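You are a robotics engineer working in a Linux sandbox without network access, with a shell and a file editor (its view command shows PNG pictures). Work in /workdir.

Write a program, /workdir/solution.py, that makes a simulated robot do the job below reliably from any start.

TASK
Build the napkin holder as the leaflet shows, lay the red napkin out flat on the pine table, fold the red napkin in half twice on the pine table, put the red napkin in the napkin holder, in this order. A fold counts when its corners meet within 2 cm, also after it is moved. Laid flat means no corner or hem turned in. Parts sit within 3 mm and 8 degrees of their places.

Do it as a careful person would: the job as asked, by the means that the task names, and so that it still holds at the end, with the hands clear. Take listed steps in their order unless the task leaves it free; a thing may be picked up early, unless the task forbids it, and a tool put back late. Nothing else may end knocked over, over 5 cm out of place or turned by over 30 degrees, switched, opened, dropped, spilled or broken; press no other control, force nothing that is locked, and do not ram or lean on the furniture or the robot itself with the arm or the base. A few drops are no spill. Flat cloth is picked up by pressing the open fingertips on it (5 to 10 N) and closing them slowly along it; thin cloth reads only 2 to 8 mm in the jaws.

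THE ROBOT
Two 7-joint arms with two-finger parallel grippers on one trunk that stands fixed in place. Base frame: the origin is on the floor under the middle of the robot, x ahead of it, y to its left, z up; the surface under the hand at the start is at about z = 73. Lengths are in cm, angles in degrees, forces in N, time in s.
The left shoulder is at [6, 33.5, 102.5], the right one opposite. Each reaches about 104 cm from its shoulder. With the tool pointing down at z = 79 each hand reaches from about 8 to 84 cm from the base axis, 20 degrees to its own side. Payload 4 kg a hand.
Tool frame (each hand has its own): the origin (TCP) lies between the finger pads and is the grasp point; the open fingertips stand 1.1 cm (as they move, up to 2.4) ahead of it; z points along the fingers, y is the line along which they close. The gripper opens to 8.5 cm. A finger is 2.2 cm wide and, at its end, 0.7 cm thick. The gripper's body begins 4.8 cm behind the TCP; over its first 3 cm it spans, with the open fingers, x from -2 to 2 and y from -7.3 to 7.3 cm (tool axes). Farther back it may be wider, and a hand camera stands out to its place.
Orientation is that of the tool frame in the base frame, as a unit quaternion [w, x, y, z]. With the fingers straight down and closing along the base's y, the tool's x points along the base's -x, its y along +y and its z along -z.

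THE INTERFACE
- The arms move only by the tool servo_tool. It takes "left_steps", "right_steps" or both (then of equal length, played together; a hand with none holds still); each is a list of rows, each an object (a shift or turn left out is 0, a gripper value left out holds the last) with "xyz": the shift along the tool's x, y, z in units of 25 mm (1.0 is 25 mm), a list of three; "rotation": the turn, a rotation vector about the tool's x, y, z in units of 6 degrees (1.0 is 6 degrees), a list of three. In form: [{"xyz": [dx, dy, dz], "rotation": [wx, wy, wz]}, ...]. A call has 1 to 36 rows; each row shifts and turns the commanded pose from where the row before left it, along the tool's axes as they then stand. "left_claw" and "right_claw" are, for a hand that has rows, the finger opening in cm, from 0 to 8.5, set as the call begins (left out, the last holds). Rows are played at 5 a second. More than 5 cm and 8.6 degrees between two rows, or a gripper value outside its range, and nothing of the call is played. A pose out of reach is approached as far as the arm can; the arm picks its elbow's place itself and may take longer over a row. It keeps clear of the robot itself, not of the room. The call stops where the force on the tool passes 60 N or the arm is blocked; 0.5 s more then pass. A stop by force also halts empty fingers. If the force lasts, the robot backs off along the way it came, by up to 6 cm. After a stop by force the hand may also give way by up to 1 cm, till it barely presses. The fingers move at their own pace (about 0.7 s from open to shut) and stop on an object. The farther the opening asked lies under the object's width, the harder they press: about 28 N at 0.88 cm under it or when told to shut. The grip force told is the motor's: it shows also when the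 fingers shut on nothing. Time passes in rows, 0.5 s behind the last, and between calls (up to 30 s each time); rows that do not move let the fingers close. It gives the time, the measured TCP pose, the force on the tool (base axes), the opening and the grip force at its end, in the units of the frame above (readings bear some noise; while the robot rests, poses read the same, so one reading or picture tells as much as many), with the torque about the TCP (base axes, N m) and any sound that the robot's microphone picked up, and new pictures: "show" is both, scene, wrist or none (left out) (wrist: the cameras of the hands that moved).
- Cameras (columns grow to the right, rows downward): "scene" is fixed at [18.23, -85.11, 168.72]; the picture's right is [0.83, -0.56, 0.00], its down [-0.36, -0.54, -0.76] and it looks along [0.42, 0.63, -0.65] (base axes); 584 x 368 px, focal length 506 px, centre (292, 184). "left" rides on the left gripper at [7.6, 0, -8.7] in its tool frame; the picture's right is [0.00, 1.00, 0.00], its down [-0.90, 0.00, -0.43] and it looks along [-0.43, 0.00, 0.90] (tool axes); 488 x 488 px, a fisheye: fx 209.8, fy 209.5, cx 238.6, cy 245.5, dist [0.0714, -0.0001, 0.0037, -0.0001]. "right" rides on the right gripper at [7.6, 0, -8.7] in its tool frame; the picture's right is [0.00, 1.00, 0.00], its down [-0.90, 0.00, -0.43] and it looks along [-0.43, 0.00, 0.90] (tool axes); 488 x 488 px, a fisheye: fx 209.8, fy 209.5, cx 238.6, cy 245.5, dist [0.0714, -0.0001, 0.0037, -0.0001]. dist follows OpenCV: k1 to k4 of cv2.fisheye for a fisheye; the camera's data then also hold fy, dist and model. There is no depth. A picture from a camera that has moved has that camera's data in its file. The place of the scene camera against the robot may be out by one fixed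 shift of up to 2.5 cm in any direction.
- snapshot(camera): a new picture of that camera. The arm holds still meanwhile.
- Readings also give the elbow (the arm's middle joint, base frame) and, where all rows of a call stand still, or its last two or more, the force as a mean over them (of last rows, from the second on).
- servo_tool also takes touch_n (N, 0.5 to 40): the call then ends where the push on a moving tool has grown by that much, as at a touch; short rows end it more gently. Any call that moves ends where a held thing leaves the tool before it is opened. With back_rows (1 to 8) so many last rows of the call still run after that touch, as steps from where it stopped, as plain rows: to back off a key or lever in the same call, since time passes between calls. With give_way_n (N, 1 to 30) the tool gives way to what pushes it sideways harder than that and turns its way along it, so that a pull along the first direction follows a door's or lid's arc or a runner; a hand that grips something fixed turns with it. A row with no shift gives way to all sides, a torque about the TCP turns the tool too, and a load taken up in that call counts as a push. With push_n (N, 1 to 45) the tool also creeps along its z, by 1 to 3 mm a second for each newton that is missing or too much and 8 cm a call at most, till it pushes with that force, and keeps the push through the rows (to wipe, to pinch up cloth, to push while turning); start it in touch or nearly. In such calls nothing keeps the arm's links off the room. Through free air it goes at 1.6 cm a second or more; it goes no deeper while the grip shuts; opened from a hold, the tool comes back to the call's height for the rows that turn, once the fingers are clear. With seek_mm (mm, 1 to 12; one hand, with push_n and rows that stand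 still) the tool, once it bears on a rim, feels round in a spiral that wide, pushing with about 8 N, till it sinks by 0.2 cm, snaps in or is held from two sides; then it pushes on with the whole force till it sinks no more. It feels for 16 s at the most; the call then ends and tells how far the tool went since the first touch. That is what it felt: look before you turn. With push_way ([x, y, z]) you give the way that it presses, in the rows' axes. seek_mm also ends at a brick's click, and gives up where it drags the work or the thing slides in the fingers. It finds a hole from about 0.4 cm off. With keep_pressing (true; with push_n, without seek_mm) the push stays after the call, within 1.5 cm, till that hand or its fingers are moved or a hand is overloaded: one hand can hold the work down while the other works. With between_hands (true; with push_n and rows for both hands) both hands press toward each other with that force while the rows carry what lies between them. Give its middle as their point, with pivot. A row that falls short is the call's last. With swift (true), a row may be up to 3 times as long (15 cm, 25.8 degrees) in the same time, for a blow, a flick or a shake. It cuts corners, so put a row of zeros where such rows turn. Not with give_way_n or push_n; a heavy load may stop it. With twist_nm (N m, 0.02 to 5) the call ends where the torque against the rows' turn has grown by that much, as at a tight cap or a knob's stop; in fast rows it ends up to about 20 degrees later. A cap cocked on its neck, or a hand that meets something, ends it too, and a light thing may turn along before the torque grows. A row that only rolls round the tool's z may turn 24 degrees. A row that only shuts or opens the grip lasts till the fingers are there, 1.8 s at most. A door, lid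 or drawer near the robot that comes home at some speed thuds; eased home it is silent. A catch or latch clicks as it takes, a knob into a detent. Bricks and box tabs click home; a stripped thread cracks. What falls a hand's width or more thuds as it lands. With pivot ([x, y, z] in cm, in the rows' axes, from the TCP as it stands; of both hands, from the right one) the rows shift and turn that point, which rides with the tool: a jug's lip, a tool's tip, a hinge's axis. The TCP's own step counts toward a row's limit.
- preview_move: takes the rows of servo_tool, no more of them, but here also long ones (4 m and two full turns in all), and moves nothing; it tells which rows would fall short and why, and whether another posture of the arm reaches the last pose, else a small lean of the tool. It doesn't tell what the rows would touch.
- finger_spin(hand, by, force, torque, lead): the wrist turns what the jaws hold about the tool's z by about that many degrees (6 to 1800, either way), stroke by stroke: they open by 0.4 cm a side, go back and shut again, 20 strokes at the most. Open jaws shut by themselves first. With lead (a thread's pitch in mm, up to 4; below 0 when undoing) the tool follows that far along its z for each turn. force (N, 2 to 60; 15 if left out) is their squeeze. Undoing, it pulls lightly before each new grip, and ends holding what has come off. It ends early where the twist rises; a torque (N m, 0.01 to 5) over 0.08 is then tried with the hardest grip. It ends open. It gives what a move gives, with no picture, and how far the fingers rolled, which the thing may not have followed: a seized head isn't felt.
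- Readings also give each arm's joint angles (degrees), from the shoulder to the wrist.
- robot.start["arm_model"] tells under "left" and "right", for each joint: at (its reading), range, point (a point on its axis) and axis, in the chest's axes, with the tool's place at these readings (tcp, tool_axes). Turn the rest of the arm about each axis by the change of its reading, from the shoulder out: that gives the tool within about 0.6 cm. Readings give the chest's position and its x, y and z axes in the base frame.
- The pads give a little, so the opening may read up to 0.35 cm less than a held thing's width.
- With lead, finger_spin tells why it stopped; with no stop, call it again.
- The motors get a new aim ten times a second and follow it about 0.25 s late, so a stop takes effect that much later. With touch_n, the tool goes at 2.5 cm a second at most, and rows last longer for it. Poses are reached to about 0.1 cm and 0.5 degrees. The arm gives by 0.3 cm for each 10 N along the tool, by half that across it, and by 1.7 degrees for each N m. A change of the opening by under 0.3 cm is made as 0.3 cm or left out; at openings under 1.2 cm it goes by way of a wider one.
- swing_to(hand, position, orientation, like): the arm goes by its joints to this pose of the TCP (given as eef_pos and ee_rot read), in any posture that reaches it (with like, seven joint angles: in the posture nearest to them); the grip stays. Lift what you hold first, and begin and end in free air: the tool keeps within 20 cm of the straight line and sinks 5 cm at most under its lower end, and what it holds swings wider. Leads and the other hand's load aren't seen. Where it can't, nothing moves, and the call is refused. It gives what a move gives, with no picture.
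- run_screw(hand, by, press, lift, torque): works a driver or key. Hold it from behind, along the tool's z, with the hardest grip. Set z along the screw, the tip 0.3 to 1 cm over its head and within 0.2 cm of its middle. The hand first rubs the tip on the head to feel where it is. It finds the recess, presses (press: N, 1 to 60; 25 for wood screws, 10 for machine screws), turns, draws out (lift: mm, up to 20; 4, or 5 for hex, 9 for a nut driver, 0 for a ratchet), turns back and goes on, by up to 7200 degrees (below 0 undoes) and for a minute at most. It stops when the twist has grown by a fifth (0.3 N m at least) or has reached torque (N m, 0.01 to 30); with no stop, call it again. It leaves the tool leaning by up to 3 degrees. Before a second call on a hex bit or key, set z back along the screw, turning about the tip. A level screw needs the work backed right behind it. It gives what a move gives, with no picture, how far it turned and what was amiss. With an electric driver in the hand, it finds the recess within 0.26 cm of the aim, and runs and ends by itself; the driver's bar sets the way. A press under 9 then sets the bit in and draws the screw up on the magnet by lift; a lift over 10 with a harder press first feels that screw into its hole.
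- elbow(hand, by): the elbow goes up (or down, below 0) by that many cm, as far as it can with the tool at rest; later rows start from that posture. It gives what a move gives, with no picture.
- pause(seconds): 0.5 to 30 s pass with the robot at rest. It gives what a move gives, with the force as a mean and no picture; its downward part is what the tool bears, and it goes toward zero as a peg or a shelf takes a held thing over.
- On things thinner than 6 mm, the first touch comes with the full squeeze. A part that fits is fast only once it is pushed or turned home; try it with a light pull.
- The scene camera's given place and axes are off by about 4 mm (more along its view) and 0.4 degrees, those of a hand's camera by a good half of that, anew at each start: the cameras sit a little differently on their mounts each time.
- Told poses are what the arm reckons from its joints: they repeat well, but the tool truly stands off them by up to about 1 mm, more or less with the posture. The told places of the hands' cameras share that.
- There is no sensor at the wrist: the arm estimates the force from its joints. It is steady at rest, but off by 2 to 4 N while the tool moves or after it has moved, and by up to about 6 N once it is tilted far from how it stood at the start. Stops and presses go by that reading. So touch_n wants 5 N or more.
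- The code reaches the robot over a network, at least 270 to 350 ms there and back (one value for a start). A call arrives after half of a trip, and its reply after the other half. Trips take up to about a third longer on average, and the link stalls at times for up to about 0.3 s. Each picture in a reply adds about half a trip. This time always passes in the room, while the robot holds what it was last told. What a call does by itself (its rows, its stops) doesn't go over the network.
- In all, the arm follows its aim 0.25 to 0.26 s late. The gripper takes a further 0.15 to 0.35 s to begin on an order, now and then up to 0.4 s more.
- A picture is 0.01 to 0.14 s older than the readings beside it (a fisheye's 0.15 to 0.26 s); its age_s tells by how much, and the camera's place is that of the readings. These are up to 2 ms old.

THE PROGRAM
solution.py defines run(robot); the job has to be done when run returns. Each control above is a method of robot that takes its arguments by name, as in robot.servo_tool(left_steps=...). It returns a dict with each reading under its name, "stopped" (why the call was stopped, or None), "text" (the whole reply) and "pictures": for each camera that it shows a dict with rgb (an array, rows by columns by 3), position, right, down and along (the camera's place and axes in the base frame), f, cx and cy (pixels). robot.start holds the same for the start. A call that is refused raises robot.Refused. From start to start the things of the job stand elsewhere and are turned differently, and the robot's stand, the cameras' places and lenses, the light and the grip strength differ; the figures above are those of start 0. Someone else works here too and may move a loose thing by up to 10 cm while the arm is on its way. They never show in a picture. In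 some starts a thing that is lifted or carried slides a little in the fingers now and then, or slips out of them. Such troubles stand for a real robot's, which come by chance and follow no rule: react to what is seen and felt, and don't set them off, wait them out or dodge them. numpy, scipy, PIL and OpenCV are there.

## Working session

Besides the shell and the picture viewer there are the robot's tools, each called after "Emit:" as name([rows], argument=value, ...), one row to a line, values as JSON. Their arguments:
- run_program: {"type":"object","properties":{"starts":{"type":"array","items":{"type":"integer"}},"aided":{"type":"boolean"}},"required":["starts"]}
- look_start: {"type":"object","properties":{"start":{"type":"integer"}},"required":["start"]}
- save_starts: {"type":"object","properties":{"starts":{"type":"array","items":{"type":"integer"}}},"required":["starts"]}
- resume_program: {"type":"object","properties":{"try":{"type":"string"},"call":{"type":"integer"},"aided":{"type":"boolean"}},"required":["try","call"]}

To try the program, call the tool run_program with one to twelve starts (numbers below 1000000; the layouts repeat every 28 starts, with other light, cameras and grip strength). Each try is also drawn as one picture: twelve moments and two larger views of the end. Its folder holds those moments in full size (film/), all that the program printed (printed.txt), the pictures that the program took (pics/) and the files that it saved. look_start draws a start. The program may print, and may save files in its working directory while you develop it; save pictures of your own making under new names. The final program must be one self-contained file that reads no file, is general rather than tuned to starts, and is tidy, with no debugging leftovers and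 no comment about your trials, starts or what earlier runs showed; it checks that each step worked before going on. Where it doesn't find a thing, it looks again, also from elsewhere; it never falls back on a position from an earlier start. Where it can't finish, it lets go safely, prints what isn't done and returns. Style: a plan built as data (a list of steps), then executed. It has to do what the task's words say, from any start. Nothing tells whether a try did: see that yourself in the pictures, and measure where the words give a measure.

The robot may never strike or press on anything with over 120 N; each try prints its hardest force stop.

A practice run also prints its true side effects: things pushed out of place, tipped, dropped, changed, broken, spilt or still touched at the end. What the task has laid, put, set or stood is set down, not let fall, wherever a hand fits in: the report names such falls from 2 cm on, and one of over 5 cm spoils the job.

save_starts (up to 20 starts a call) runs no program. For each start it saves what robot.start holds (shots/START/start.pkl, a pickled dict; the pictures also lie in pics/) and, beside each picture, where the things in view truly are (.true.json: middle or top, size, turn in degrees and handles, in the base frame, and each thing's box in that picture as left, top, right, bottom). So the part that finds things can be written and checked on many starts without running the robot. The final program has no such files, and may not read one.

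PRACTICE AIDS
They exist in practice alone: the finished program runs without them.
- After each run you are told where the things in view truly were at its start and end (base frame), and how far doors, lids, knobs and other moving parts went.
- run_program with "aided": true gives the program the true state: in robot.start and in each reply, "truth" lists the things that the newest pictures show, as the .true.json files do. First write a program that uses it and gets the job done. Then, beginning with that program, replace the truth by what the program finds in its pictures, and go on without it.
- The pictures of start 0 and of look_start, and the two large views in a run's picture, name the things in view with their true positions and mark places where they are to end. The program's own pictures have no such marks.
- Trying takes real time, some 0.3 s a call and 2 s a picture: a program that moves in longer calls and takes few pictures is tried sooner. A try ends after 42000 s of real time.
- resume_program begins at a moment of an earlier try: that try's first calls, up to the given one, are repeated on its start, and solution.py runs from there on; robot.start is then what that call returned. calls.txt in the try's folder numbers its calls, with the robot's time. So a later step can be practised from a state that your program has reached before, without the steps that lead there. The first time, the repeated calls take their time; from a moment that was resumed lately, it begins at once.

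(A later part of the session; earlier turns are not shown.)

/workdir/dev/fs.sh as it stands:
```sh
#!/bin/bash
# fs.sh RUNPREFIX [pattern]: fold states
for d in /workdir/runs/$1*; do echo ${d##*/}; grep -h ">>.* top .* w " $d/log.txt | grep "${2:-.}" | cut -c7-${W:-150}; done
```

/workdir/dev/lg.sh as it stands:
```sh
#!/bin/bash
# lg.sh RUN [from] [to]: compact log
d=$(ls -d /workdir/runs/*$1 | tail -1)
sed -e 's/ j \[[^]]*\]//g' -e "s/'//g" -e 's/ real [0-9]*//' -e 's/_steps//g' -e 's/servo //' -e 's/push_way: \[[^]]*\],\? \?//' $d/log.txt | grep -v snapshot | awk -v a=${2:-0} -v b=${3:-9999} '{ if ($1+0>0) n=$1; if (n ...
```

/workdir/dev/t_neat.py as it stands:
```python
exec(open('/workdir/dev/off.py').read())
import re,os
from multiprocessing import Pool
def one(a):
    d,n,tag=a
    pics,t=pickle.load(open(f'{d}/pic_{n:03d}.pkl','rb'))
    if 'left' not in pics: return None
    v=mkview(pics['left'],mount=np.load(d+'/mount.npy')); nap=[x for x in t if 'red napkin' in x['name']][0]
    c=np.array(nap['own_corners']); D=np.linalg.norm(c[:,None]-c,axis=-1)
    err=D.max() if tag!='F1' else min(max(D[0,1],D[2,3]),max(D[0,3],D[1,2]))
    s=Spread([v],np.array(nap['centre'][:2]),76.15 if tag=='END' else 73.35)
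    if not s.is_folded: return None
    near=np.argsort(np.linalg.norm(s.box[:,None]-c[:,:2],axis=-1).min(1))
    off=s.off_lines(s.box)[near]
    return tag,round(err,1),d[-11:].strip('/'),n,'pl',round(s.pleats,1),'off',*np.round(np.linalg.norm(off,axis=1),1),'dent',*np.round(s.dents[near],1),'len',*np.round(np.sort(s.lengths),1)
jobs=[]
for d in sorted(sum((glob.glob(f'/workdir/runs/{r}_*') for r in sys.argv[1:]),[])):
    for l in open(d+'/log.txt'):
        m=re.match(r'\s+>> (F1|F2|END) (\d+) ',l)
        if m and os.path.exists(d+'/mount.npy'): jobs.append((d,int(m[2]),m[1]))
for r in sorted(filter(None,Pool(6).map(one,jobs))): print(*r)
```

Emit:
run_program(starts=[280,285,286,288,290,292,294,295,296,297,298,301], aided=true)

```text
start 280: the program ran to its end; ended at 671 s after 323 calls; force stops 0; side effects: none; picture: runs/048_start280/film.png
truly, at the start (base frame, cm): napkin holder middle [71.3, -5.6, 75.0], turned -99.0 degrees; long picket fence middle [77.6, -35.0, 76.3], turned 72.0 degrees; long picket fence middle [74.9, -29.2, 76.3], turned -99.0 degrees; long picket fence middle [69.8, -28.4, 76.3], turned -99.0 degrees; turned green tree middle [62.5, -31.9, 77.4], turned 30.0 degrees; turned green tree middle [66.7, -40.5, 76.2], turned 153.0 degrees; turned green tree middle [52.2, -18.6, 76.2], turned 127.0 degrees; turned green tree middle [56.4, -25.2, 77.4], turned 179.0 degrees; red napkin middle [89.1, 25.2, 74.4], its own corners [[91.4, 28.7, 73.1], [98.2, 23.6, 74.1], [93.4, 14.5, 73.3], [77.2, 32.9, 73.2]], 34% lying open; pine table top [64.9, -26.4, 73.0], turned -100.0 degrees; napkin holder top [71.3, -5.6, 75.8], turned -99.0 degrees; brown project board middle [70.0, -13.8, 73.6], turned -99.0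 degrees
truly, at the end (base frame, cm): napkin holder middle [71.4, -6.2, 75.0], turned -100.0 degrees; long picket fence middle [82.5, -8.1, 77.1], turned 80.0 degrees; long picket fence middle [69.5, -17.2, 77.1], turned 170.0 degrees; long picket fence middle [73.3, 4.9, 77.1], turned 170.0 degrees; turned green tree middle [84.3, 3.0, 78.2], turned 54.0 degrees; turned green tree middle [62.2, 6.7, 78.2], turned 114.0 degrees; turned green tree middle [58.5, -15.4, 78.2], turned 129.0 degrees; turned green tree middle [80.6, -19.1, 78.2], turned 169.0 degrees; red napkin middle [51.1, 36.4, 73.2], its own corners [[61.9, 49.8, 73.1], [55.0, 19.5, 73.2], [54.6, 19.2, 73.1], [61.8, 49.9, 73.1]], 49% lying open; pine table top [64.9, -26.4, 73.0], turned -100.0 degrees; napkin holder top [71.4, -6.2, 75.8], turned -100.0 degrees; brown project board middle [70.0, -13.8, 73.6], turned -99.0 degrees
CAP redo 322
SEATED 7 0-3 0.1 -0.1 0.0 | 1-2 0

start 285: the program ran to its end; ended at 883 s after 414 calls; force stops 0; side effects: none; picture: runs/048_start285/film.png
truly, at the start (base frame, cm): napkin holder middle [62.9, -7.4, 75.0], turned -91.0 degrees; long picket fence middle [70.8, -43.3, 73.6], turned -159.0 degrees; long picket fence middle [57.2, -39.8, 76.0], turned 121.0 degrees; long picket fence middle [64.6, -30.3, 76.3], turned -91.0 degrees; turned green tree middle [74.4, -28.5, 77.4], turned 94.0 degrees; turned green tree middle [56.7, -26.8, 77.4], turned -174.0 degrees; turned green tree middle [45.0, -20.8, 76.2], turned -70.0 degrees; turned green tree middle [40.8, -32.4, 74.3], turned 117.0 degrees; red napkin middle [70.7, 29.2, 74.7], its own corners [[73.6, 33.2, 73.0], [77.6, 27.4, 75.1], [71.3, 16.2, 73.1], [62.1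, 37.6, 73.8]], 32% lying open; pine table top [59.4, -28.7, 73.0], turned -91.0 degrees; napkin holder top [62.9, -7.4, 75.8], turned -91.0 degrees; brown project board middle [62.8, -15.7, 73.6], turned -91.0 degrees
truly, at the end (base frame, cm): napkin holder middle [62.6, -7.9, 75.0], turned -90.0 degrees; long picket fence middle [62.5, -19.0, 77.1], turned 0.0 degrees; long picket fence middle [73.8, -7.9, 77.1], turned -90.0 degrees; long picket fence middle [62.7, 3.4, 77.1], turned 180.0 degrees; turned green tree middle [73.8, 3.3, 78.2], turned 122.0 degrees; turned green tree middle [73.7, -19.1, 78.2], turned -165.0 degrees; turned green tree middle [51.3, -19.0, 78.2], turned -63.0 degrees; turned green tree middle [51.4, 3.3, 78.2], turned -118.0 degrees; red napkin middle [62.7, -6.5, 76.1], its own corners [[55.0, 0.5, 76.0], [55.5, 0.3, 76.0], [55.2, 0.5, 75.9], [55.1, -0.1, 76.4]], 25% lying open; pine table top [59.4, -28.7, 73.0], turned -91.0 degrees; napkin holder top [62.6, -7.9, 75.8], turned -90.0 degrees; brown project board middle [62.8, -15.7, 73.6], turned -91.0 degrees; carton leaflet middle [66.9, 77.6, 86.3], turned -91.0 degrees
All steps are done.
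SEATED 7 max 0.8 at -7.8 7.6 : -0

start 286: the program ran to its end; ended at 1233 s after 536 calls; force stops 0; side effects: none; picture: runs/048_start286/film.png
truly, at the start (base frame, cm): napkin holder middle [68.2, -8.9, 75.0], turned -92.0 degrees; long picket fence middle [79.2, -29.3, 76.3], turned -56.0 degrees; long picket fence middle [65.0, -44.3, 75.7], turned -97.0 degrees; long picket fence middle [69.6, -31.8, 76.3], turned -92.0 degrees; turned green tree middle [60.5, -30.4, 77.4], turned -48.0 degrees; turned green tree middle [75.8, -37.3, 77.4], turned -90.0 degrees; turned green tree middle [46.4, -35.3, 76.2], turned -122.0 degrees; turned green tree middle [47.7, -27.6, 76.2], turned -96.0 degrees; red napkin middle [81.7, 31.3, 74.7], its own corners [[85.7, 34.0, 73.3], [87.1, 25.3, 73.1], [81.1, 24.4, 73.1], [73.5, 44.4, 73.2]], 33% lying open; pine table top [64.5, -30.1, 73.0], turned -92.0 degrees; napkin holder top [68.2, -8.9, 75.8], turned -92.0 degrees
truly, at the end (base frame, cm): napkin holder middle [68.2, -9.3, 75.0], turned -91.0 degrees; long picket fence middle [68.4, 1.9, 77.1], turned -1.0 degrees; long picket fence middle [79.4, -9.5, 77.1], turned 89.0 degrees; long picket fence middle [68.0, -20.5, 77.1], turned 179.0 degrees; turned green tree middle [79.2, -20.7, 78.2], turned -40.0 degrees; turned green tree middle [57.2, 2.1, 78.2], turned -66.0 degrees; turned green tree middle [79.6, 1.7, 78.2], turned -100.0 degrees; turned green tree middle [56.8, -20.3, 78.2], turned -94.0 degrees; red napkin middle [69.5, -9.4, 77.0], its own corners [[62.4, -1.5, 78.5], [62.5, -2.2, 77.8], [66.0, -5.4, 76.2], [62.1, -2.3, 78.2]], 25% lying open; pine table top [64.5, -30.1, 73.0], turned -92.0 degrees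; napkin holder top [68.2, -9.3, 75.8], turned -91.0 degrees; brown project board middle [68.0, -17.2, 73.6], turned -92.0 degrees; napkin holder leaflet middle [94.6, -19.1, 86.3], turned -91.0 degrees
CAP redo 535
SEATED 7 max 5.8 at -5.2 5.9 : -0

start 288: the program ran to its end; ended at 950 s after 435 calls; force stops 0; side effects: none; picture: runs/048_start288/film.png
truly, at the start (base frame, cm): napkin holder middle [66.1, -6.8, 75.0], turned -89.0 degrees; long picket fence middle [76.5, -41.9, 73.6], turned 163.0 degrees; long picket fence middle [63.2, -43.1, 75.1], turned -17.0 degrees; long picket fence middle [66.4, -27.4, 76.3], turned -113.0 degrees; turned green tree middle [74.7, -31.6, 77.4], turned 13.0 degrees; turned green tree middle [60.3, -33.5, 77.4], turned 37.0 degrees; turned green tree middle [45.5, -32.0, 76.2], turned 172.0 degrees; turned green tree middle [54.9, -24.3, 77.4], turned -127.0 degrees; red napkin middle [71.9, 26.6, 74.7], its own corners [[75.7, 28.3, 73.0], [77.5, 20.5, 73.1], [70.6, 19.1, 73.0], [63.1, 38.8, 73.1]], 35% lying open; pine table top [63.5, -28.2, 73.0], turned -89.0 degrees; napkin holder top [66.1, -6.8, 75.8], turned -89.0 degrees; brown project board middle [66.3, -15.1, 73.6], turned -89.0 degrees
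truly, at the end (base frame, cm): napkin holder middle [65.9, -7.2, 75.0], turned -88.0 degrees; long picket fence middle [66.2, -18.4, 77.1], turned 2.0 degrees; long picket fence middle [77.1, -6.9, 77.1], turned 92.0 degrees; long picket fence middle [65.6, 4.0, 77.1], turned -178.0 degrees; turned green tree middle [76.8, 4.3, 78.2], turned 46.0 degrees; turned green tree middle [77.4, -18.1, 78.2], turned 48.0 degrees; turned green tree middle [55.0, -18.8, 78.2], turned -173.0 degrees; turned green tree middle [54.4, 3.7, 78.2], turned -156.0 degrees; red napkin middle [66.3, -5.6, 76.0], its own corners [[58.2, 0.6, 76.0], [57.9, 0.5, 75.9], [58.2, 0.1, 76.6], [58.0, 0.5, 76.3]], 26% lying open; pine table top [63.5, -28.2, 73.0], turned -89.0 degrees; napkin holder top [65.9, -7.2, 75.8], turned -88.0 degrees; brown project board middle [66.3, -15.1, 73.6], turned -89.0 degrees; carton leaflet middle [66.6, 78.2, 86.3], turned -89.0 degrees
All steps are done.
SEATED 7 max 0.9 at -7.9 7.4 : 0.

start 290: the program ran to its end; ended at 809 s after 380 calls; force stops 0; side effects: none; picture: runs/048_start290/film.png
truly, at the start (base frame, cm): napkin holder middle [70.2, -6.6, 75.0], turned -97.0 degrees; long picket fence middle [79.7, -30.8, 76.3], turned -97.0 degrees; long picket fence middle [74.6, -30.1, 76.3], turned -97.0 degrees; long picket fence middle [62.2, -34.8, 76.3], turned 70.0 degrees; turned green tree middle [70.4, -31.0, 77.4], turned 180.0 degrees; turned green tree middle [66.4, -41.1, 76.2], turned -111.0 degrees; turned green tree middle [51.1, -16.2, 76.2], turned -163.0 degrees; turned green tree middle [46.0, -30.4, 74.3], turned -47.0 degrees; red napkin middle [78.8, 30.2, 74.7], its own corners [[81.5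, 31.1, 73.1], [85.4, 23.4, 73.1], [77.6, 22.0, 73.1], [74.0, 44.0, 73.2]], 32% lying open; pine table top [64.5, -27.3, 73.0], turned -97.0 degrees; napkin holder top [70.2, -6.6, 75.8], turned -97.0 degrees; brown project board middle [69.2, -14.8, 73.6], turned -97.0 degrees
truly, at the end (base frame, cm): napkin holder middle [69.7, -7.2, 75.0], turned -99.0 degrees; long picket fence middle [71.4, 3.9, 77.1], turned 171.0 degrees; long picket fence middle [68.0, -18.2, 77.1], turned 172.0 degrees; long picket fence middle [80.8, -8.8, 77.1], turned 81.0 degrees; turned green tree middle [79.1, -19.9, 78.2], turned -165.0 degrees; turned green tree middle [60.3, 5.6, 78.2], turned 6.0 degrees; turned green tree middle [82.4, 2.3, 78.2], turned -136.0 degrees; turned green tree middle [56.9, -16.6, 78.2], turned 34.0 degrees; red napkin middle [69.4, -5.9, 76.1], its own corners [[63.1, 1.9, 76.1], [62.7, 2.1, 76.0], [63.0, 2.5, 75.9], [63.0, 0.9, 76.4]], 25% lying open; pine table top [64.5, -27.3, 73.0], turned -97.0 degrees; napkin holder top [69.7, -7.2, 75.8], turned -99.0 degrees; brown project board middle [69.2, -14.8, 73.6], turned -97.0 degrees
All steps are done.
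SEATED 7 max 1.7 at -8.2 7.5 : 0.

start 292: the program ran to its end; ended at 1254 s after 620 calls; force stops 0; side effects: nap fence is still touched; picture: runs/048_start292/film.png
truly, at the start (base frame, cm): napkin holder middle [69.9, -11.6, 75.0], turned -101.0 degrees; long picket fence middle [77.0, -44.2, 76.3], turned 93.0 degrees; long picket fence middle [69.5, -33.8, 76.3], turned 117.0 degrees; long picket fence middle [65.2, -45.9, 75.8], turned -71.0 degrees; turned green tree middle [57.2, -45.8, 76.2], turned -74.0 degrees; turned green tree middle [59.0, -37.0, 77.4], turned 108.0 degrees; turned green tree middle [49.5, -21.6, 76.2], turned -150.0 degrees; turned green tree middle [44.6, -29.9, 76.2], turned 140.0 degrees; red napkin middle [86.1, 19.6, 74.5], its own corners [[90.6, 21.0, 73.1], [91.4, 12.1, 74.5], [79.2, 6.1, 73.4], [80.7, 33.7, 73.1]], 39% lying open; pine table top [62.8, -31.9, 73.0], turned -101.0 degrees; napkin holder top [69.9, -11.6, 75.8], turned -101.0 degrees; brown project board middle [68.3, -19.8, 73.6], turned -101.0 degrees; green t-shirt middle [68.3, -70.6, 76.3], its own corners (two of the hem, then the upper outer ends) [[61.8, -70.0, 73.1], [66.6, -70.4, 73.1], [69.7, -81.0, 73.1], [64.4, -62.4, 73.1]], the middle of its top edge [75.8, -73.4, 73.2], 19% lying open
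truly, at the end (base frame, cm): napkin holder middle [67.0, -11.4, 75.0], turned -100.0 degrees; long picket fence middle [61.7, -4.1, 89.9], turned 163.0 degrees; long picket fence middle [69.1, -0.3, 77.1], turned 170.0 degrees; long picket fence middle [76.7, -13.2, 76.1], turned 80.0 degrees; turned green tree middle [58.1, 1.7, 78.2], turned -33.0 degrees; turned green tree middle [78.4, -1.4, 77.7], turned 129.0 degrees; turned green tree middle [54.0, -20.4, 78.2], turned -123.0 degrees; turned green tree middle [76.0, -24.4, 78.2], turned 145.0 degrees; red napkin middle [86.1, 19.6, 74.5], its own corners [[90.6, 21.0, 73.1], [91.4, 12.1, 74.5], [79.2, 6.1, 73.4], [80.7, 33.7, 73.1]], 39% lying open; pine table top [62.8, -31.9, 73.0], turned -101.0 degrees; napkin holder top [67.0, -11.4, 75.8], turned -100.0 degrees; brown project board middle [68.3, -19.7, 73.6], turned -101.0 degrees; napkin holder leaflet middle [94.3, -24.8, 86.3], turned -101.0 degrees
CAP time 619
SEATED 4 0-1 -2.5 8.6 -1.4 | 3-2

start 294: the program ran to its end; ended at 853 s after 402 calls; force stops 0; side effects: none; picture: runs/048_start294/film.png
truly, at the start (base frame, cm): napkin holder middle [65.2, -10.3, 75.0], turned -88.0 degrees; long picket fence middle [78.3, -29.6, 76.3], turned 93.0 degrees; long picket fence middle [73.2, -32.8, 76.3], turned -88.0 degrees; long picket fence middle [68.0, -33.0, 76.3], turned -88.0 degrees; turned green tree middle [62.8, -35.7, 77.4], turned 69.0 degrees; turned green tree middle [68.9, -44.1, 76.2], turned 151.0 degrees; turned green tree middle [54.6, -36.4, 77.4], turned 168.0 degrees; turned green tree middle [48.9, -35.5, 76.2], turned 84.0 degrees; red napkin middle [67.3, 22.0, 74.9], its own corners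 [[70.7, 26.0, 73.1], [73.5, 18.5, 73.3], [69.5, 11.4, 73.1], [58.7, 30.3, 73.3]], 31% lying open; pine table top [62.8, -31.7, 73.0], turned -88.0 degrees; napkin holder top [65.2, -10.3, 75.8], turned -88.0 degrees; brown project board middle [65.4, -18.6, 73.6], turned -88.0 degrees
truly, at the end (base frame, cm): napkin holder middle [65.0, -10.6, 75.0], turned -88.0 degrees; long picket fence middle [65.4, -21.8, 77.1], turned -178.0 degrees; long picket fence middle [64.6, 0.6, 77.1], turned 2.0 degrees; long picket fence middle [76.2, -10.2, 77.1], turned 92.0 degrees; turned green tree middle [75.8, 0.9, 78.2], turned 141.0 degrees; turned green tree middle [76.6, -21.5, 78.2], turned -101.0 degrees; turned green tree middle [53.4, 0.2, 78.2], turned -151.0 degrees; turned green tree middle [54.2, -22.2, 78.2], turned 101.0 degrees; red napkin middle [64.4, -9.0, 76.2], its own corners [[56.6, -2.7, 76.8], [56.2, -3.3, 76.5], [56.3, -3.2, 76.2], [56.9, -2.8, 76.6]], 25% lying open; pine table top [62.8, -31.7, 73.0], turned -88.0 degrees; napkin holder top [65.0, -10.6, 75.8], turned -88.0 degrees; brown project board middle [65.5, -18.6, 73.6], turned -88.0 degrees; carton leaflet middle [64.6, 74.8, 86.3], turned -88.0 degrees
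All steps are done.
SEATED 7 max 0.9 at -8.4 7.6 : 0.

start 295: the program ran to its end; ended at 1256 s after 601 calls; force stops 0; side effects: none; picture: runs/048_start295/film.png
truly, at the start (base frame, cm): napkin holder middle [69.5, -4.5, 75.0], turned -96.0 degrees; long picket fence middle [74.9, -37.5, 75.1], turned 177.0 degrees; long picket fence middle [74.2, -28.0, 76.3], turned -96.0 degrees; long picket fence middle [69.1, -27.4, 76.3], turned -96.0 degrees; turned green tree middle [63.4, -27.3, 77.4], turned -3.0 degrees; turned green tree middle [61.3, -38.9, 76.2], turned -24.0 degrees; turned green tree middle [49.9, -25.1, 76.2], turned -20.0 degrees; turned green tree middle [57.0, -26.8, 77.4], turned 33.0 degrees; red napkin middle [77.9, 33.4, 74.7], its own corners [[81.5, 34.7, 73.1], [83.5, 26.4, 73.1], [75.2, 25.6, 73.1], [74.9, 46.6, 73.1]], 31% lying open; pine table top [64.1, -25.3, 73.0], turned -96.0 degrees; napkin holder top [69.5, -4.5, 75.8], turned -96.0 degrees; brown project board middle [68.6, -12.8, 73.6], turned -96.0 degrees
truly, at the end (base frame, cm): napkin holder middle [67.2, -6.6, 75.0], turned -89.0 degrees; long picket fence middle [78.4, -6.4, 77.1], turned -89.0 degrees; long picket fence middle [67.0, 4.6, 77.1], turned -179.0 degrees; long picket fence middle [67.4, -17.8, 77.1], turned -179.0 degrees; turned green tree middle [56.2, -18.0, 78.2], turned 151.0 degrees; turned green tree middle [78.6, -17.5, 78.2], turned -102.0 degrees; turned green tree middle [55.8, 4.4, 78.2], turned 27.0 degrees; turned green tree middle [78.2, 4.8, 78.2], turned -139.0 degrees; red napkin middle [52.4, 32.7, 73.1], its own corners [[38.2, 49.4, 73.1], [69.5, 46.7, 73.1], [66.6, 15.7, 73.1], [36.5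, 19.1, 73.3]], 98% lying open; pine table top [64.1, -25.3, 73.0], turned -96.0 degrees; napkin holder top [67.2, -6.6, 75.8], turned -89.0 degrees; brown project board middle [68.6, -12.8, 73.6], turned -96.0 degrees; napkin holder leaflet middle [95.9, -13.8, 86.3], turned -96.0 degrees
CAP time 600
SEATED 7 0-3 -1.5 30.3 -0.2 | 1-2

start 296: the program ran to its end; ended at 798 s after 386 calls; force stops 0; side effects: none; picture: runs/048_start296/film.png
truly, at the start (base frame, cm): napkin holder middle [66.6, 1.3, 75.0], turned -89.0 degrees; long picket fence middle [77.0, -26.6, 76.3], turned -31.0 degrees; long picket fence middle [73.6, -33.0, 75.1], turned 177.0 degrees; long picket fence middle [65.3, -24.2, 76.3], turned -149.0 degrees; turned green tree middle [77.3, -16.3, 77.4], turned -168.0 degrees; turned green tree middle [61.9, -30.7, 76.2], turned -18.0 degrees; turned green tree middle [46.9, -13.2, 76.2], turned 78.0 degrees; turned green tree middle [55.5, -25.6, 77.4], turned -89.0 degrees; red napkin middle [70.4, 36.3, 74.7], its own corners [[74.1, 39.3, 73.1], [79.2, 33.1, 73.1], [69.5, 28.7, 73.1], [64.9, 47.7, 73.1]], 32% lying open; pine table top [63.8, -20.0, 73.0], turned -89.0 degrees; napkin holder top [66.6, 1.3, 75.8], turned -89.0 degrees; brown project board middle [66.8, -7.0, 73.6], turned -89.0 degrees
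truly, at the end (base frame, cm): napkin holder middle [66.5, 1.2, 75.0], turned -90.0 degrees; long picket fence middle [66.4, -10.1, 77.1], turned 0.0 degrees; long picket fence middle [77.7, 1.2, 77.1], turned -90.0 degrees; long picket fence middle [66.5, 12.4, 77.1], turned 180.0 degrees; turned green tree middle [77.7, -10.1, 78.2], turned 149.0 degrees; turned green tree middle [55.2, -10.1, 78.2], turned 143.0 degrees; turned green tree middle [55.3, 12.4, 78.2], turned 95.0 degrees; turned green tree middle [77.7, 12.3, 78.2], turned -63.0 degrees; red napkin middle [66.5, 2.6, 76.1], its own corners [[59.3, 9.6, 76.3], [59.1, 9.7, 76.0], [59.3, 10.1, 76.0], [60.0, 8.9, 76.6]], 25% lying open; pine table top [63.8, -20.0, 73.0], turned -89.0 degrees; napkin holder top [66.5, 1.2, 75.8], turned -90.0 degrees; brown project board middle [66.8, -6.9, 73.6], turned -89.0 degrees; green t-shirt middle [77.1, -56.7, 76.3], its own corners (two of the hem, then the upper outer ends) [[70.6, -57.4, 73.1], [75.4, -56.9, 73.1], [80.6, -66.6, 73.1], [71.6, -49.5, 73.1]], the middle of its top edge [85.0, -57.9, 73.2], 19% lying open
All steps are done.
SEATED 7 max 1.5 at -7.0 8.4 : -0

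start 297: the program ran to its end; ended at 759 s after 369 calls; force stops 0; side effects: none; picture: runs/048_start297/film.png
truly, at the start (base frame, cm): napkin holder middle [67.5, -6.2, 75.0], turned -92.0 degrees; long picket fence middle [79.4, -29.3, 76.3], turned -92.0 degrees; long picket fence middle [67.7, -24.1, 76.3], turned 172.0 degrees; long picket fence middle [69.4, -34.9, 76.3], turned -98.0 degrees; turned green tree middle [60.9, -44.3, 74.3], turned -175.0 degrees; turned green tree middle [78.1, -39.3, 76.2], turned 6.0 degrees; turned green tree middle [53.2, -32.8, 77.4], turned 175.0 degrees; turned green tree middle [47.5, -30.4, 76.2], turned -69.0 degrees; red napkin middle [69.3, 27.7, 74.6], its own corners [[74.2, 29.0, 73.1], [73.0, 20.3, 73.1], [67.6, 16.4, 73.1], [62.0, 41.0, 73.1]], 35% lying open; pine table top [63.8, -27.4, 73.0], turned -92.0 degrees; napkin holder top [67.5, -6.2, 75.8], turned -92.0 degrees; brown project board middle [67.3, -14.5, 73.6], turned -92.0 degrees; green t-shirt middle [75.6, -64.6, 76.3], its own corners (two of the hem, then the upper outer ends) [[69.0, -65.1, 73.1], [73.9, -64.7, 73.1], [78.7, -74.6, 73.1], [70.4, -57.2, 73.1]], the middle of its top edge [83.4, -66.1, 73.2], 19% lying open
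truly, at the end (base frame, cm): napkin holder middle [67.1, -6.4, 75.0], turned -91.0 degrees; long picket fence middle [66.9, -17.6, 77.1], turned 179.0 degrees; long picket fence middle [78.3, -6.6, 77.1], turned -91.0 degrees; long picket fence middle [67.3, 4.8, 77.1], turned 179.0 degrees; turned green tree middle [55.7, -17.4, 78.2], turned -41.0 degrees; turned green tree middle [56.1, 5.0, 78.2], turned 55.0 degrees; turned green tree middle [78.1, -17.7, 78.2], turned -164.0 degrees; turned green tree middle [78.5, 4.6, 78.2], turned -47.0 degrees; red napkin middle [66.8, -5.3, 76.1], its own corners [[60.4, 2.1, 76.5], [60.0, 2.2, 76.1], [59.9, 2.6, 75.9], [60.2, 1.6, 76.6]], 26% lying open; pine table top [63.8, -27.4, 73.0], turned -92.0 degrees; napkin holder top [67.1, -6.4, 75.8], turned -91.0 degrees; brown project board middle [67.3, -14.5, 73.6], turned -92.0 degrees
All steps are done.
SEATED 7 max 1.3 at -7.7 8.1 : 0.

start 298: the program ran to its end; ended at 534 s after 264 calls; force stops 0; side effects: none; picture: runs/048_start298/film.png
truly, at the start (base frame, cm): napkin holder middle [69.3, -9.5, 75.0], turned -101.0 degrees; long picket fence middle [77.1, -34.3, 76.3], turned -101.0 degrees; long picket fence middle [72.0, -33.3, 76.3], turned -101.0 degrees; long picket fence middle [62.0, -34.6, 76.3], turned -24.0 degrees; turned green tree middle [60.6, -43.0, 76.2], turned -138.0 degrees; turned green tree middle [67.8, -43.2, 76.2], turned -144.0 degrees; turned green tree middle [57.0, -25.0, 77.4], turned -107.0 degrees; turned green tree middle [48.0, -20.9, 76.2], turned 81.0 degrees; red napkin middle [91.2, 19.5, 74.6], its own corners [[95.7, 21.1, 73.1], [96.5, 12.6, 73.2], [85.6, 10.5, 73.1], [88.3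, 32.8, 73.1]], 36% lying open; pine table top [62.1, -29.8, 73.0], turned -101.0 degrees; napkin holder top [69.3, -9.5, 75.8], turned -101.0 degrees; brown project board middle [67.7, -17.7, 73.6], turned -101.0 degrees
truly, at the end (base frame, cm): napkin holder middle [69.2, -10.3, 75.0], turned -101.0 degrees; long picket fence middle [67.1, -21.3, 77.1], turned 169.0 degrees; long picket fence middle [71.4, 0.7, 77.1], turned 169.0 degrees; long picket fence middle [80.2, -12.5, 77.1], turned 79.0 degrees; turned green tree middle [56.1, -19.2, 78.2], turned 172.0 degrees; turned green tree middle [60.4, 2.8, 78.2], turned -106.0 degrees; turned green tree middle [78.1, -23.4, 78.2], turned -165.0 degrees; turned green tree middle [82.4, -1.5, 78.2], turned 101.0 degrees; red napkin middle [50.1, 33.5, 73.2], its own corners [[60.7, 47.1, 73.2], [53.5, 16.6, 73.7], [53.6, 16.5, 73.6], [60.6, 47.2, 73.1]], 49% lying open; pine table top [62.1, -29.8, 73.0], turned -101.0 degrees; napkin holder top [69.2, -10.3, 75.8], turned -101.0 degrees; brown project board middle [67.7, -17.7, 73.6], turned -101.0 degrees
CAP redo 263
SEATED 7 0-3 0.1 -0.1 0.1 | 1-2 -

start 301: the program ran to its end; ended at 752 s after 375 calls; force stops 0; side effects: none; picture: runs/048_start301/film.png
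truly, at the start (base frame, cm): napkin holder middle [67.3, -12.4, 75.0], turned -93.0 degrees; long picket fence middle [78.5, -35.9, 76.3], turned -93.0 degrees; long picket fence middle [60.0, -38.8, 76.3], turned 99.0 degrees; long picket fence middle [68.1, -30.6, 76.3], turned 14.0 degrees; turned green tree middle [60.4, -47.9, 76.2], turned 126.0 degrees; turned green tree middle [73.2, -45.1, 76.2], turned -41.0 degrees; turned green tree middle [51.5, -29.5, 77.4], turned 177.0 degrees; turned green tree middle [45.4, -33.8, 76.2], turned -62.0 degrees; red napkin middle [72.4, 22.1, 74.4], its own corners [[74.2, 25.8, 73.1], [81.4, 22.2, 73.1], [74.0, 11.1, 73.1], [60.3, 29.7, 73.1]], 39% lying open; pine table top [63.0, -33.5, 73.0], turned -93.0 degrees; napkin holder top [67.3, -12.4, 75.8], turned -93.0 degrees; brown project board middle [66.8, -20.7, 73.6], turned -93.0 degrees; green t-shirt middle [73.7, -71.0, 76.3], its own corners (two of the hem, then the upper outer ends) [[67.2, -71.3, 73.1], [72.0, -71.1, 73.1], [76.6, -81.2, 73.1], [68.7, -63.4, 73.1]], the middle of its top edge [81.5, -72.8, 73.2], 19% lying open; napkin holder leaflet middle [93.5, -27.8, 86.3], turned -93.0 degrees
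truly, at the end (base frame, cm): napkin holder middle [67.2, -12.7, 75.0], turned -93.0 degrees; long picket fence middle [66.5, -23.9, 77.1], turned 176.0 degrees; long picket fence middle [67.8, -1.5, 77.1], turned 177.0 degrees; long picket fence middle [78.4, -13.3, 77.1], turned 87.0 degrees; turned green tree middle [77.7, -24.5, 78.2], turned -160.0 degrees; turned green tree middle [56.7, -0.8, 78.2], turned -9.0 degrees; turned green tree middle [55.3, -23.2, 78.2], turned 173.0 degrees; turned green tree middle [79.1, -2.2, 78.2], turned -9.0 degrees; red napkin middle [67.3, -11.0, 76.2], its own corners [[60.6, -3.4, 76.3], [60.7, -3.4, 76.1], [60.9, -2.8, 75.9], [60.3, -4.2, 76.5]], 24% lying open; pine table top [63.0, -33.5, 73.0], turned -93.0 degrees; napkin holder top [67.2, -12.7, 75.8], turned -93.0 degrees; brown project board middle [66.9, -20.7, 73.6], turned -93.0 degrees; carton leaflet middle [74.4, 72.4, 86.3], turned -93.0 degrees
All steps are done.
SEATED 7 max 1.6 at -7.1 8.6 : -0
```

```bash
cd /workdir; bash dev/fs.sh 048 'F1\|F2\|END\|hang\|laid'; python dev/t_neat.py 048; W=200 bash dev/lg.sh 048_start280 316 323; W=200 bash dev/lg.sh 048_start298 258 264
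```

```text
048_start280
F1 322 0-3 0.1 -0.1 0.0 | 1-2 0.3 0.4 0.1 top 75.5 w [8.48, 3.51]
048_start285
F1 323 0-3 0.2 0.0 0.5 | 1-2 -0.4 0.2 0.1 top 75.1 w [8.48, 3.52]
F2 352 max 1.0 at -18.0 29.1 : 0.5 -0.1 0.1 | -0.5 0.1 0.2 | -0.2 -0.0 0.1 | 0.3 0.1 0.5 top 75.2 w [8.48, 3.52]
hang 386 max 1.2 at -25.1 45.4 : -0.3 0.0 28.2 | 0.4 0.0 27.2 | 0.3 0.0 27.2 | -0.4 -0.1 28.0 top 101.2 w [0.28, 3.52]
laid 391 max 1.1 at -4.8 5.2 : -0.1 -0.2 7.0 | 0.3 0.3 6.1 | 0.1 0.2 6.1 | -0.2 -0.3 6.9 top 80.0 w [0.28, 3.52]
END 395 max 0.8 at -7.8 7.6 : -0.2 0.2 3.0 | 0.3 0.0 3.0 | -0.0 0.2 2.9 | -0.1 -0.4 3.4 top 78.1 w [8.53, 3.52]
048_start286
F1 463 0-3 -0.2 0.3 0.0 | 1-2 1.2 1.8 2.6 top 75.7 w [8.51, 3.52]
F2 492 max 3.2 at -18.8 29.2 : 0.5 -0.2 1.8 | 0.6 0.4 1.5 | -1.8 -0.5 0.1 | 0.7 0.3 1.8 top 74.8 w [8.51, 3.52]
hang 526 max 3.2 at -24.8 45.8 : -0.0 -0.4 27.7 | -0.6 -0.3 26.9 | 1.2 1.0 25.4 | -0.6 -0.4 27.6 top 100.7 w [0.29, 3.52]
laid 531 max 4.4 at -3.8 4.9 : -0.2 0.7 6.5 | -0.8 0.3 5.7 | 1.5 -1.4 3.0 | -0.6 0.3 6.4 top 81.3 w [0.29, 3.52]
END 535 max 5.8 at -5.2 5.9 : -0.9 1.3 5.5 | -0.8 0.6 4.8 | 2.8 -2.5 3.2 | -1.2 0.5 5.2 top 81.1 w [8.51, 3.52]
048_start288
F1 344 0-1 0.4 -0.3 0.2 | 3-2 0.6 -0.2 0.1 top 74.3 w [8.52, 3.48]
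F2 373 max 0.9 at -18.0 30.0 : 0.0 -0.1 0.1 | -0.3 0.2 0.1 | -0.1 0.0 0.5 | 0.4 -0.2 0.2 top 74.4 w [8.52, 3.48]
hang 407 max 1.3 at -26.2 45.5 : 0.1 -0.0 27.5 | 0.2 0.1 26.8 | -0.1 -0.1 27.7 | -0.2 0.0 28.0 top 101.0 w [0.28, 3.48]
laid 412 max 1.2 at -5.0 5.0 : 0.0 0.0 6.4 | 0.0 0.1 5.7 | 0.0 -0.1 6.5 | -0.1 -0.1 6.9 top 79.9 w [0.28, 3.48]
END 416 max 0.9 at -7.9 7.4 : 0.1 0.2 3.0 | -0.2 0.1 2.9 | 0.1 -0.3 3.6 | -0.1 0.1 3.3 top 77.0 w [8.52, 3.48]
048_start290
F1 285 0-3 0.1 0.7 0.0 | 1-2 0.3 0.5 0.2 top 74.2 w [8.53, 3.48]
F2 314 max 1.3 at -17.8 28.1 : -0.0 -0.1 0.3 | 0.2 -0.1 0.2 | -0.1 -0.5 0.1 | -0.1 0.8 0.4 top 74.3 w [8.53, 3.48]
hang 348 max 1.3 at -25.8 45.8 : 0.0 -0.0 28.1 | 0.0 0.1 28.1 | 0.6 0.1 27.6 | -0.7 -0.1 27.6 top 101.1 w [0.29, 3.48]
laid 353 max 1.2 at -5.2 4.6 : 0.1 0.0 7.1 | -0.1 -0.1 7.0 | 0.4 0.5 6.5 | -0.4 -0.4 6.5 top 80.1 w [0.29, 3.48]
END 357 max 1.7 at -8.2 7.5 : 0.1 0.1 3.1 | -0.3 0.2 3.0 | -0.0 0.7 2.9 | 0.2 -0.9 3.4 top 77.3 w [8.48, 3.48]
048_start292
048_start294
F1 311 0-3 0.4 -0.0 0.0 | 1-2 0.3 0.1 0.1 top 74.3 w [8.51, 3.51]
F2 340 max 1.0 at -18.0 30.2 : 0.1 -0.4 0.8 | 0.3 0.4 0.2 | -0.0 0.2 0.1 | -0.3 -0.3 0.7 top 74.5 w [8.47, 3.51]
hang 374 max 1.0 at -26.2 45.6 : 0.0 -0.0 28.4 | -0.4 0.0 27.9 | 0.1 0.1 27.4 | 0.3 -0.1 28.2 top 101.4 w [0.32, 3.51]
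laid 379 max 1.1 at -5.2 4.9 : 0.1 0.0 7.3 | -0.3 -0.3 6.7 | -0.1 0.0 6.2 | 0.4 0.2 7.0 top 80.3 w [0.32, 3.51]
END 383 max 0.9 at -8.4 7.6 : 0.1 0.3 3.8 | -0.3 -0.3 3.5 | -0.2 -0.2 3.2 | 0.4 0.2 3.6 top 77.6 w [8.51, 3.51]
048_start295
048_start296
F1 295 0-3 0.1 0.5 0.0 | 1-2 0.5 0.3 0.0 top 74.1 w [8.52, 3.52]
F2 324 max 0.9 at -18.1 29.2 : 0.1 -0.3 0.2 | 0.2 0.1 0.1 | -0.3 -0.2 0.1 | 0.1 0.4 0.6 top 74.3 w [8.52, 3.52]
hang 358 max 1.1 at -25.0 45.8 : 0.1 -0.0 28.0 | -0.1 0.0 27.8 | 0.5 0.1 27.2 | -0.5 -0.1 27.7 top 101.0 w [0.32, 3.52]
laid 363 max 0.9 at -4.2 5.7 : 0.1 0.1 6.8 | -0.1 -0.1 6.6 | 0.2 0.4 6.1 | -0.2 -0.3 6.5 top 79.8 w [0.32, 3.52]
END 367 max 1.5 at -7.0 8.4 : -0.1 0.0 3.3 | -0.3 0.1 3.0 | -0.1 0.5 3.0 | 0.6 -0.7 3.6 top 77.1 w [8.52, 3.52]
048_start297
F1 274 0-3 0.1 0.1 0.0 | 1-2 0.3 0.4 0.1 top 74.0 w [8.52, 3.52]
F2 303 max 0.8 at -18.3 29.2 : -0.1 -0.1 0.5 | 0.3 0.1 0.2 | -0.0 -0.3 0.1 | -0.1 0.4 0.5 top 74.2 w [8.52, 3.52]
hang 337 max 0.9 at -25.5 45.6 : 0.1 -0.0 27.8 | -0.1 0.0 27.8 | 0.4 0.1 27.4 | -0.4 -0.1 27.7 top 100.8 w [0.33, 3.52]
laid 342 max 0.8 at -4.8 5.6 : 0.2 0.2 6.6 | -0.1 -0.1 6.5 | 0.2 0.3 6.3 | -0.2 -0.4 6.6 top 79.6 w [0.33, 3.52]
END 346 max 1.3 at -7.7 8.1 : 0.3 -0.0 3.5 | -0.1 0.1 3.1 | -0.2 0.5 2.9 | 0.1 -0.5 3.6 top 77.4 w [8.52, 3.52]
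048_start298
F1 263 0-3 0.1 -0.1 0.1 | 1-2 -0.1 0.1 0.1 top 75.1 w [8.48, 3.52]
048_start301
F1 284 0-3 0.1 0.4 0.1 | 1-2 0.9 0.6 0.2 top 74.4 w [8.5, 3.51]
F2 313 max 1.6 at -17.9 29.3 : 0.4 -0.1 0.3 | -0.1 -0.1 0.2 | -0.6 -0.5 0.1 | 0.4 0.7 0.4 top 74.4 w [8.5, 3.51]
hang 347 max 2.2 at -24.3 45.7 : -0.2 -0.0 28.0 | 0.1 0.0 27.5 | 1.0 0.2 26.9 | -1.0 -0.2 27.7 top 101.0 w [0.27, 3.51]
laid 352 max 2.0 at -4.0 6.1 : -0.1 -0.1 7.0 | 0.1 0.1 6.5 | 0.6 0.7 5.9 | -0.6 -0.7 6.7 top 80.0 w [0.27, 3.51]
END 356 max 1.6 at -7.1 8.6 : -0.0 0.0 3.3 | 0.1 0.1 3.1 | 0.2 0.7 2.9 | -0.3 -0.8 3.5 top 78.2 w [8.5, 3.51]
END 0.8 48_start285 395 pl 0.0 off 0.8 1.2 0.2 0.6 dent 0.2 0.2 0.2 0.3 len 14.1 15.1 15.2 15.3
END 0.9 48_start288 416 pl 0.0 off 0.7 0.3 0.3 0.1 dent 0.3 0.2 0.3 0.2 len 14.7 15.0 15.4 15.6
END 0.9 48_start294 383 pl 0.0 off 0.7 1.6 0.5 0.6 dent 0.3 0.2 0.2 0.5 len 13.6 14.6 15.2 15.3
END 1.3 48_start297 346 pl 0.0 off 1.4 1.3 1.4 1.3 dent 0.9 0.3 0.2 0.4 len 14.6 15.5 15.6 15.7
END 1.5 48_start296 367 pl 0.2 off 1.5 1.1 1.3 1.3 dent 1.4 0.2 0.3 0.3 len 14.3 15.4 15.4 15.5
END 1.6 48_start301 356 pl 0.0 off 1.3 0.9 0.6 0.6 dent 0.8 1.1 0.5 0.5 len 13.7 14.8 15.2 15.4
END 1.7 48_start290 357 pl 0.0 off 1.6 1.3 1.4 1.4 dent 0.3 0.2 0.2 0.4 len 14.6 15.3 15.6 15.6
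END 5.8 48_start286 535 pl 5.6 off 2.0 0.3 1.5 2.0 dent 1.5 1.5 1.5 1.6 len 13.4 15.3 15.8 18.4
F1 0.2 48_start298 263 pl 0.0 off 0.2 0.5 1.7 0.4 dent 0.5 0.3 0.8 0.3 len 13.7 15.6 30.4 30.8
F1 0.4 48_start294 311 pl 0.0 off 0.2 0.4 0.2 0.1 dent 0.4 0.3 0.4 0.3 len 15.2 15.5 30.9 31.1
F1 0.5 48_start280 322 pl 0.0 off 0.5 0.4 0.4 0.1 dent 0.2 0.3 1.4 0.3 len 14.8 15.4 30.7 31.0
F1 0.5 48_start285 323 pl 0.0 off 0.3 0.3 1.2 0.5 dent 0.5 0.4 0.5 0.3 len 14.6 15.5 30.4 30.9
F1 0.5 48_start297 274 pl 0.0 off 0.2 0.3 0.2 0.2 dent 0.4 0.2 0.3 0.3 len 15.1 15.4 30.9 31.3
F1 0.6 48_start288 344 pl 0.0 off 0.3 0.3 0.4 0.2 dent 0.3 0.3 0.4 0.3 len 15.3 15.4 30.7 31.2
F1 0.6 48_start296 295 pl 0.0 off 0.3 0.3 0.5 0.4 dent 0.3 0.3 0.6 0.3 len 14.9 15.1 30.6 31.0
F1 0.7 48_start290 285 pl 0.0 off 0.3 0.3 0.2 0.1 dent 0.3 0.2 0.3 0.2 len 15.1 15.4 30.9 31.1
F1 1.1 48_start301 284 pl 0.0 off 0.2 0.7 0.2 0.2 dent 0.4 0.4 0.3 0.2 len 14.9 15.4 30.9 31.4
F1 3.4 48_start286 463 pl 0.0 off 0.1 0.5 0.5 0.4 dent 0.7 0.8 0.3 0.2 len 14.9 15.1 30.5 31.3
F2 0.8 48_start297 303 pl 0.0 off 0.6 1.0 0.4 0.6 dent 0.2 0.2 0.4 0.4 len 14.5 15.0 15.4 15.4
F2 0.9 48_start288 373 pl 0.0 off 0.4 0.1 0.2 0.2 dent 0.2 0.3 0.2 0.3 len 15.2 15.5 15.6 15.7
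F2 0.9 48_start296 324 pl 0.0 off 0.7 0.7 0.6 0.5 dent 0.2 0.3 0.3 0.5 len 14.6 15.2 15.3 15.5
F2 1.0 48_start285 352 pl 0.0 off 0.6 0.2 0.2 0.2 dent 0.2 0.3 0.3 0.3 len 15.1 15.2 15.3 15.7
F2 1.0 48_start294 340 pl 0.0 off 0.2 0.2 0.0 0.3 dent 0.3 0.3 0.3 0.4 len 15.2 15.2 15.5 15.5
F2 1.3 48_start290 314 pl 0.0 off 0.7 1.1 0.4 0.8 dent 1.0 0.2 0.5 0.2 len 14.5 14.8 15.2 15.3
F2 1.6 48_start301 313 pl 0.0 off 0.7 1.3 1.3 0.3 dent 1.1 0.2 0.3 0.3 len 14.2 15.3 15.5 16.2
F2 3.2 48_start286 492 pl 0.0 off 0.6 0.6 1.3 0.6 dent 0.8 0.3 0.2 0.3 len 14.3 15.0 15.7 15.7
316 {left: 5, right: 5} t 652.9  | l [69.61, 47.6, 94.52] w 0.2 g 38.0 F [-1.5, -1.0, 1.2] | r [63.8, 19.99, 94.31] w 0.2 g 37.3 F [0.9, -1.1, 0.4]
317 {left: 26, right: 26} t 658.9  | l [47.87, 51.62, 76.4] w 0.2 g 38.2 F [-0.2, 0.1, 0.6] | r [43.01, 24.28, 76.26] w 0.2 g 37.8 F [-0.8, -1.5, 0.2]
318 {left: 4, left_claw: 3.5, right: 4, right_claw: 3.5} t 661.2  | l [47.89, 51.61, 76.41] w 3.49 g 0.0 F [-0.1, 0.3, 0.3] | r [43.02, 24.26, 76.26] w 3.51 g 0.0 F [-0.8, -1.4, 0.1]
319 {left: 4, right: 4} t 662.9  | l [47.88, 51.56, 84.44] w 3.49 g 0.1 F [-0.6, 0.4, 0.6] | r [43.0, 24.3, 84.25] w 3.51 g 0.0 F [1.1, -2.7, -0.4]
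320 {right: 14} t 666.5  | r [46.33, -21.82, 98.06] w 3.51 g 0.1 F [-0.3, -1.5, 0.6]
321 {left: 13, left_claw: 8.5} t 670.0  | l [45.96, 38.11, 92.48] w 8.48 g 0.0 F [-0.4, 0.3, 1.1]
   >> look 322 0.49 top 75.5 err [0.1, 0.1, 30.9, 31.1] box [14.9 30.7 15.3 31. ] [1.6 0.3 0.3 0.3] short 9.0
   >> F1 322 0-3 0.1 -0.1 0.0 | 1-2 0.3 0.4 0.1 top 75.5 w [8.48, 3.51]
   >> STEP lay the napkin out flat
258 {left: 26, right: 26} t 521.6  | l [46.73, 49.1, 76.3] w 0.19 g 13.2 F [0.8, -1.0, 0.3] | r [41.05, 21.43, 76.36] w 0.19 g 35.1 F [0.1, 1.6, -0.1]
259 {left: 4, left_claw: 3.5, right: 4, right_claw: 3.5} t 523.9  | l [46.74, 49.09, 76.31] w 3.52 g 0.1 F [1.0, -0.6, 0.3] | r [41.08, 21.41, 76.36] w 3.52 g 0.1 F [0.1, 1.1, -0.4]
260 {left: 4, right: 4} t 525.4  | l [46.66, 49.1, 84.36] w 3.52 g 0.0 F [1.0, 0.3, 1.0] | r [41.02, 21.45, 84.42] w 3.52 g 0.0 F [-0.5, -0.6, -0.9]
261 {right: 14} t 529.0  | r [43.78, -24.82, 98.15] w 3.52 g 0.0 F [-0.8, 0.5, -1.0]
262 {left: 14, left_claw: 8.5} t 532.6  | l [44.25, 35.58, 92.52] w 8.48 g 0.0 F [1.1, -1.2, 1.5]
   >> look 263 0.49 top 75.1 err [0.1, 0.6, 0.5, 0.2] box [13.7 30.8 15.6 30.4] [0.8 0.3 0.5 0.3] short 9.3
   >> F1 263 0-3 0.1 -0.1 0.1 | 1-2 -0.1 0.1 0.1 top 75.1 w [8.48, 3.52]
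   >> STEP lay the napkin out flat
```

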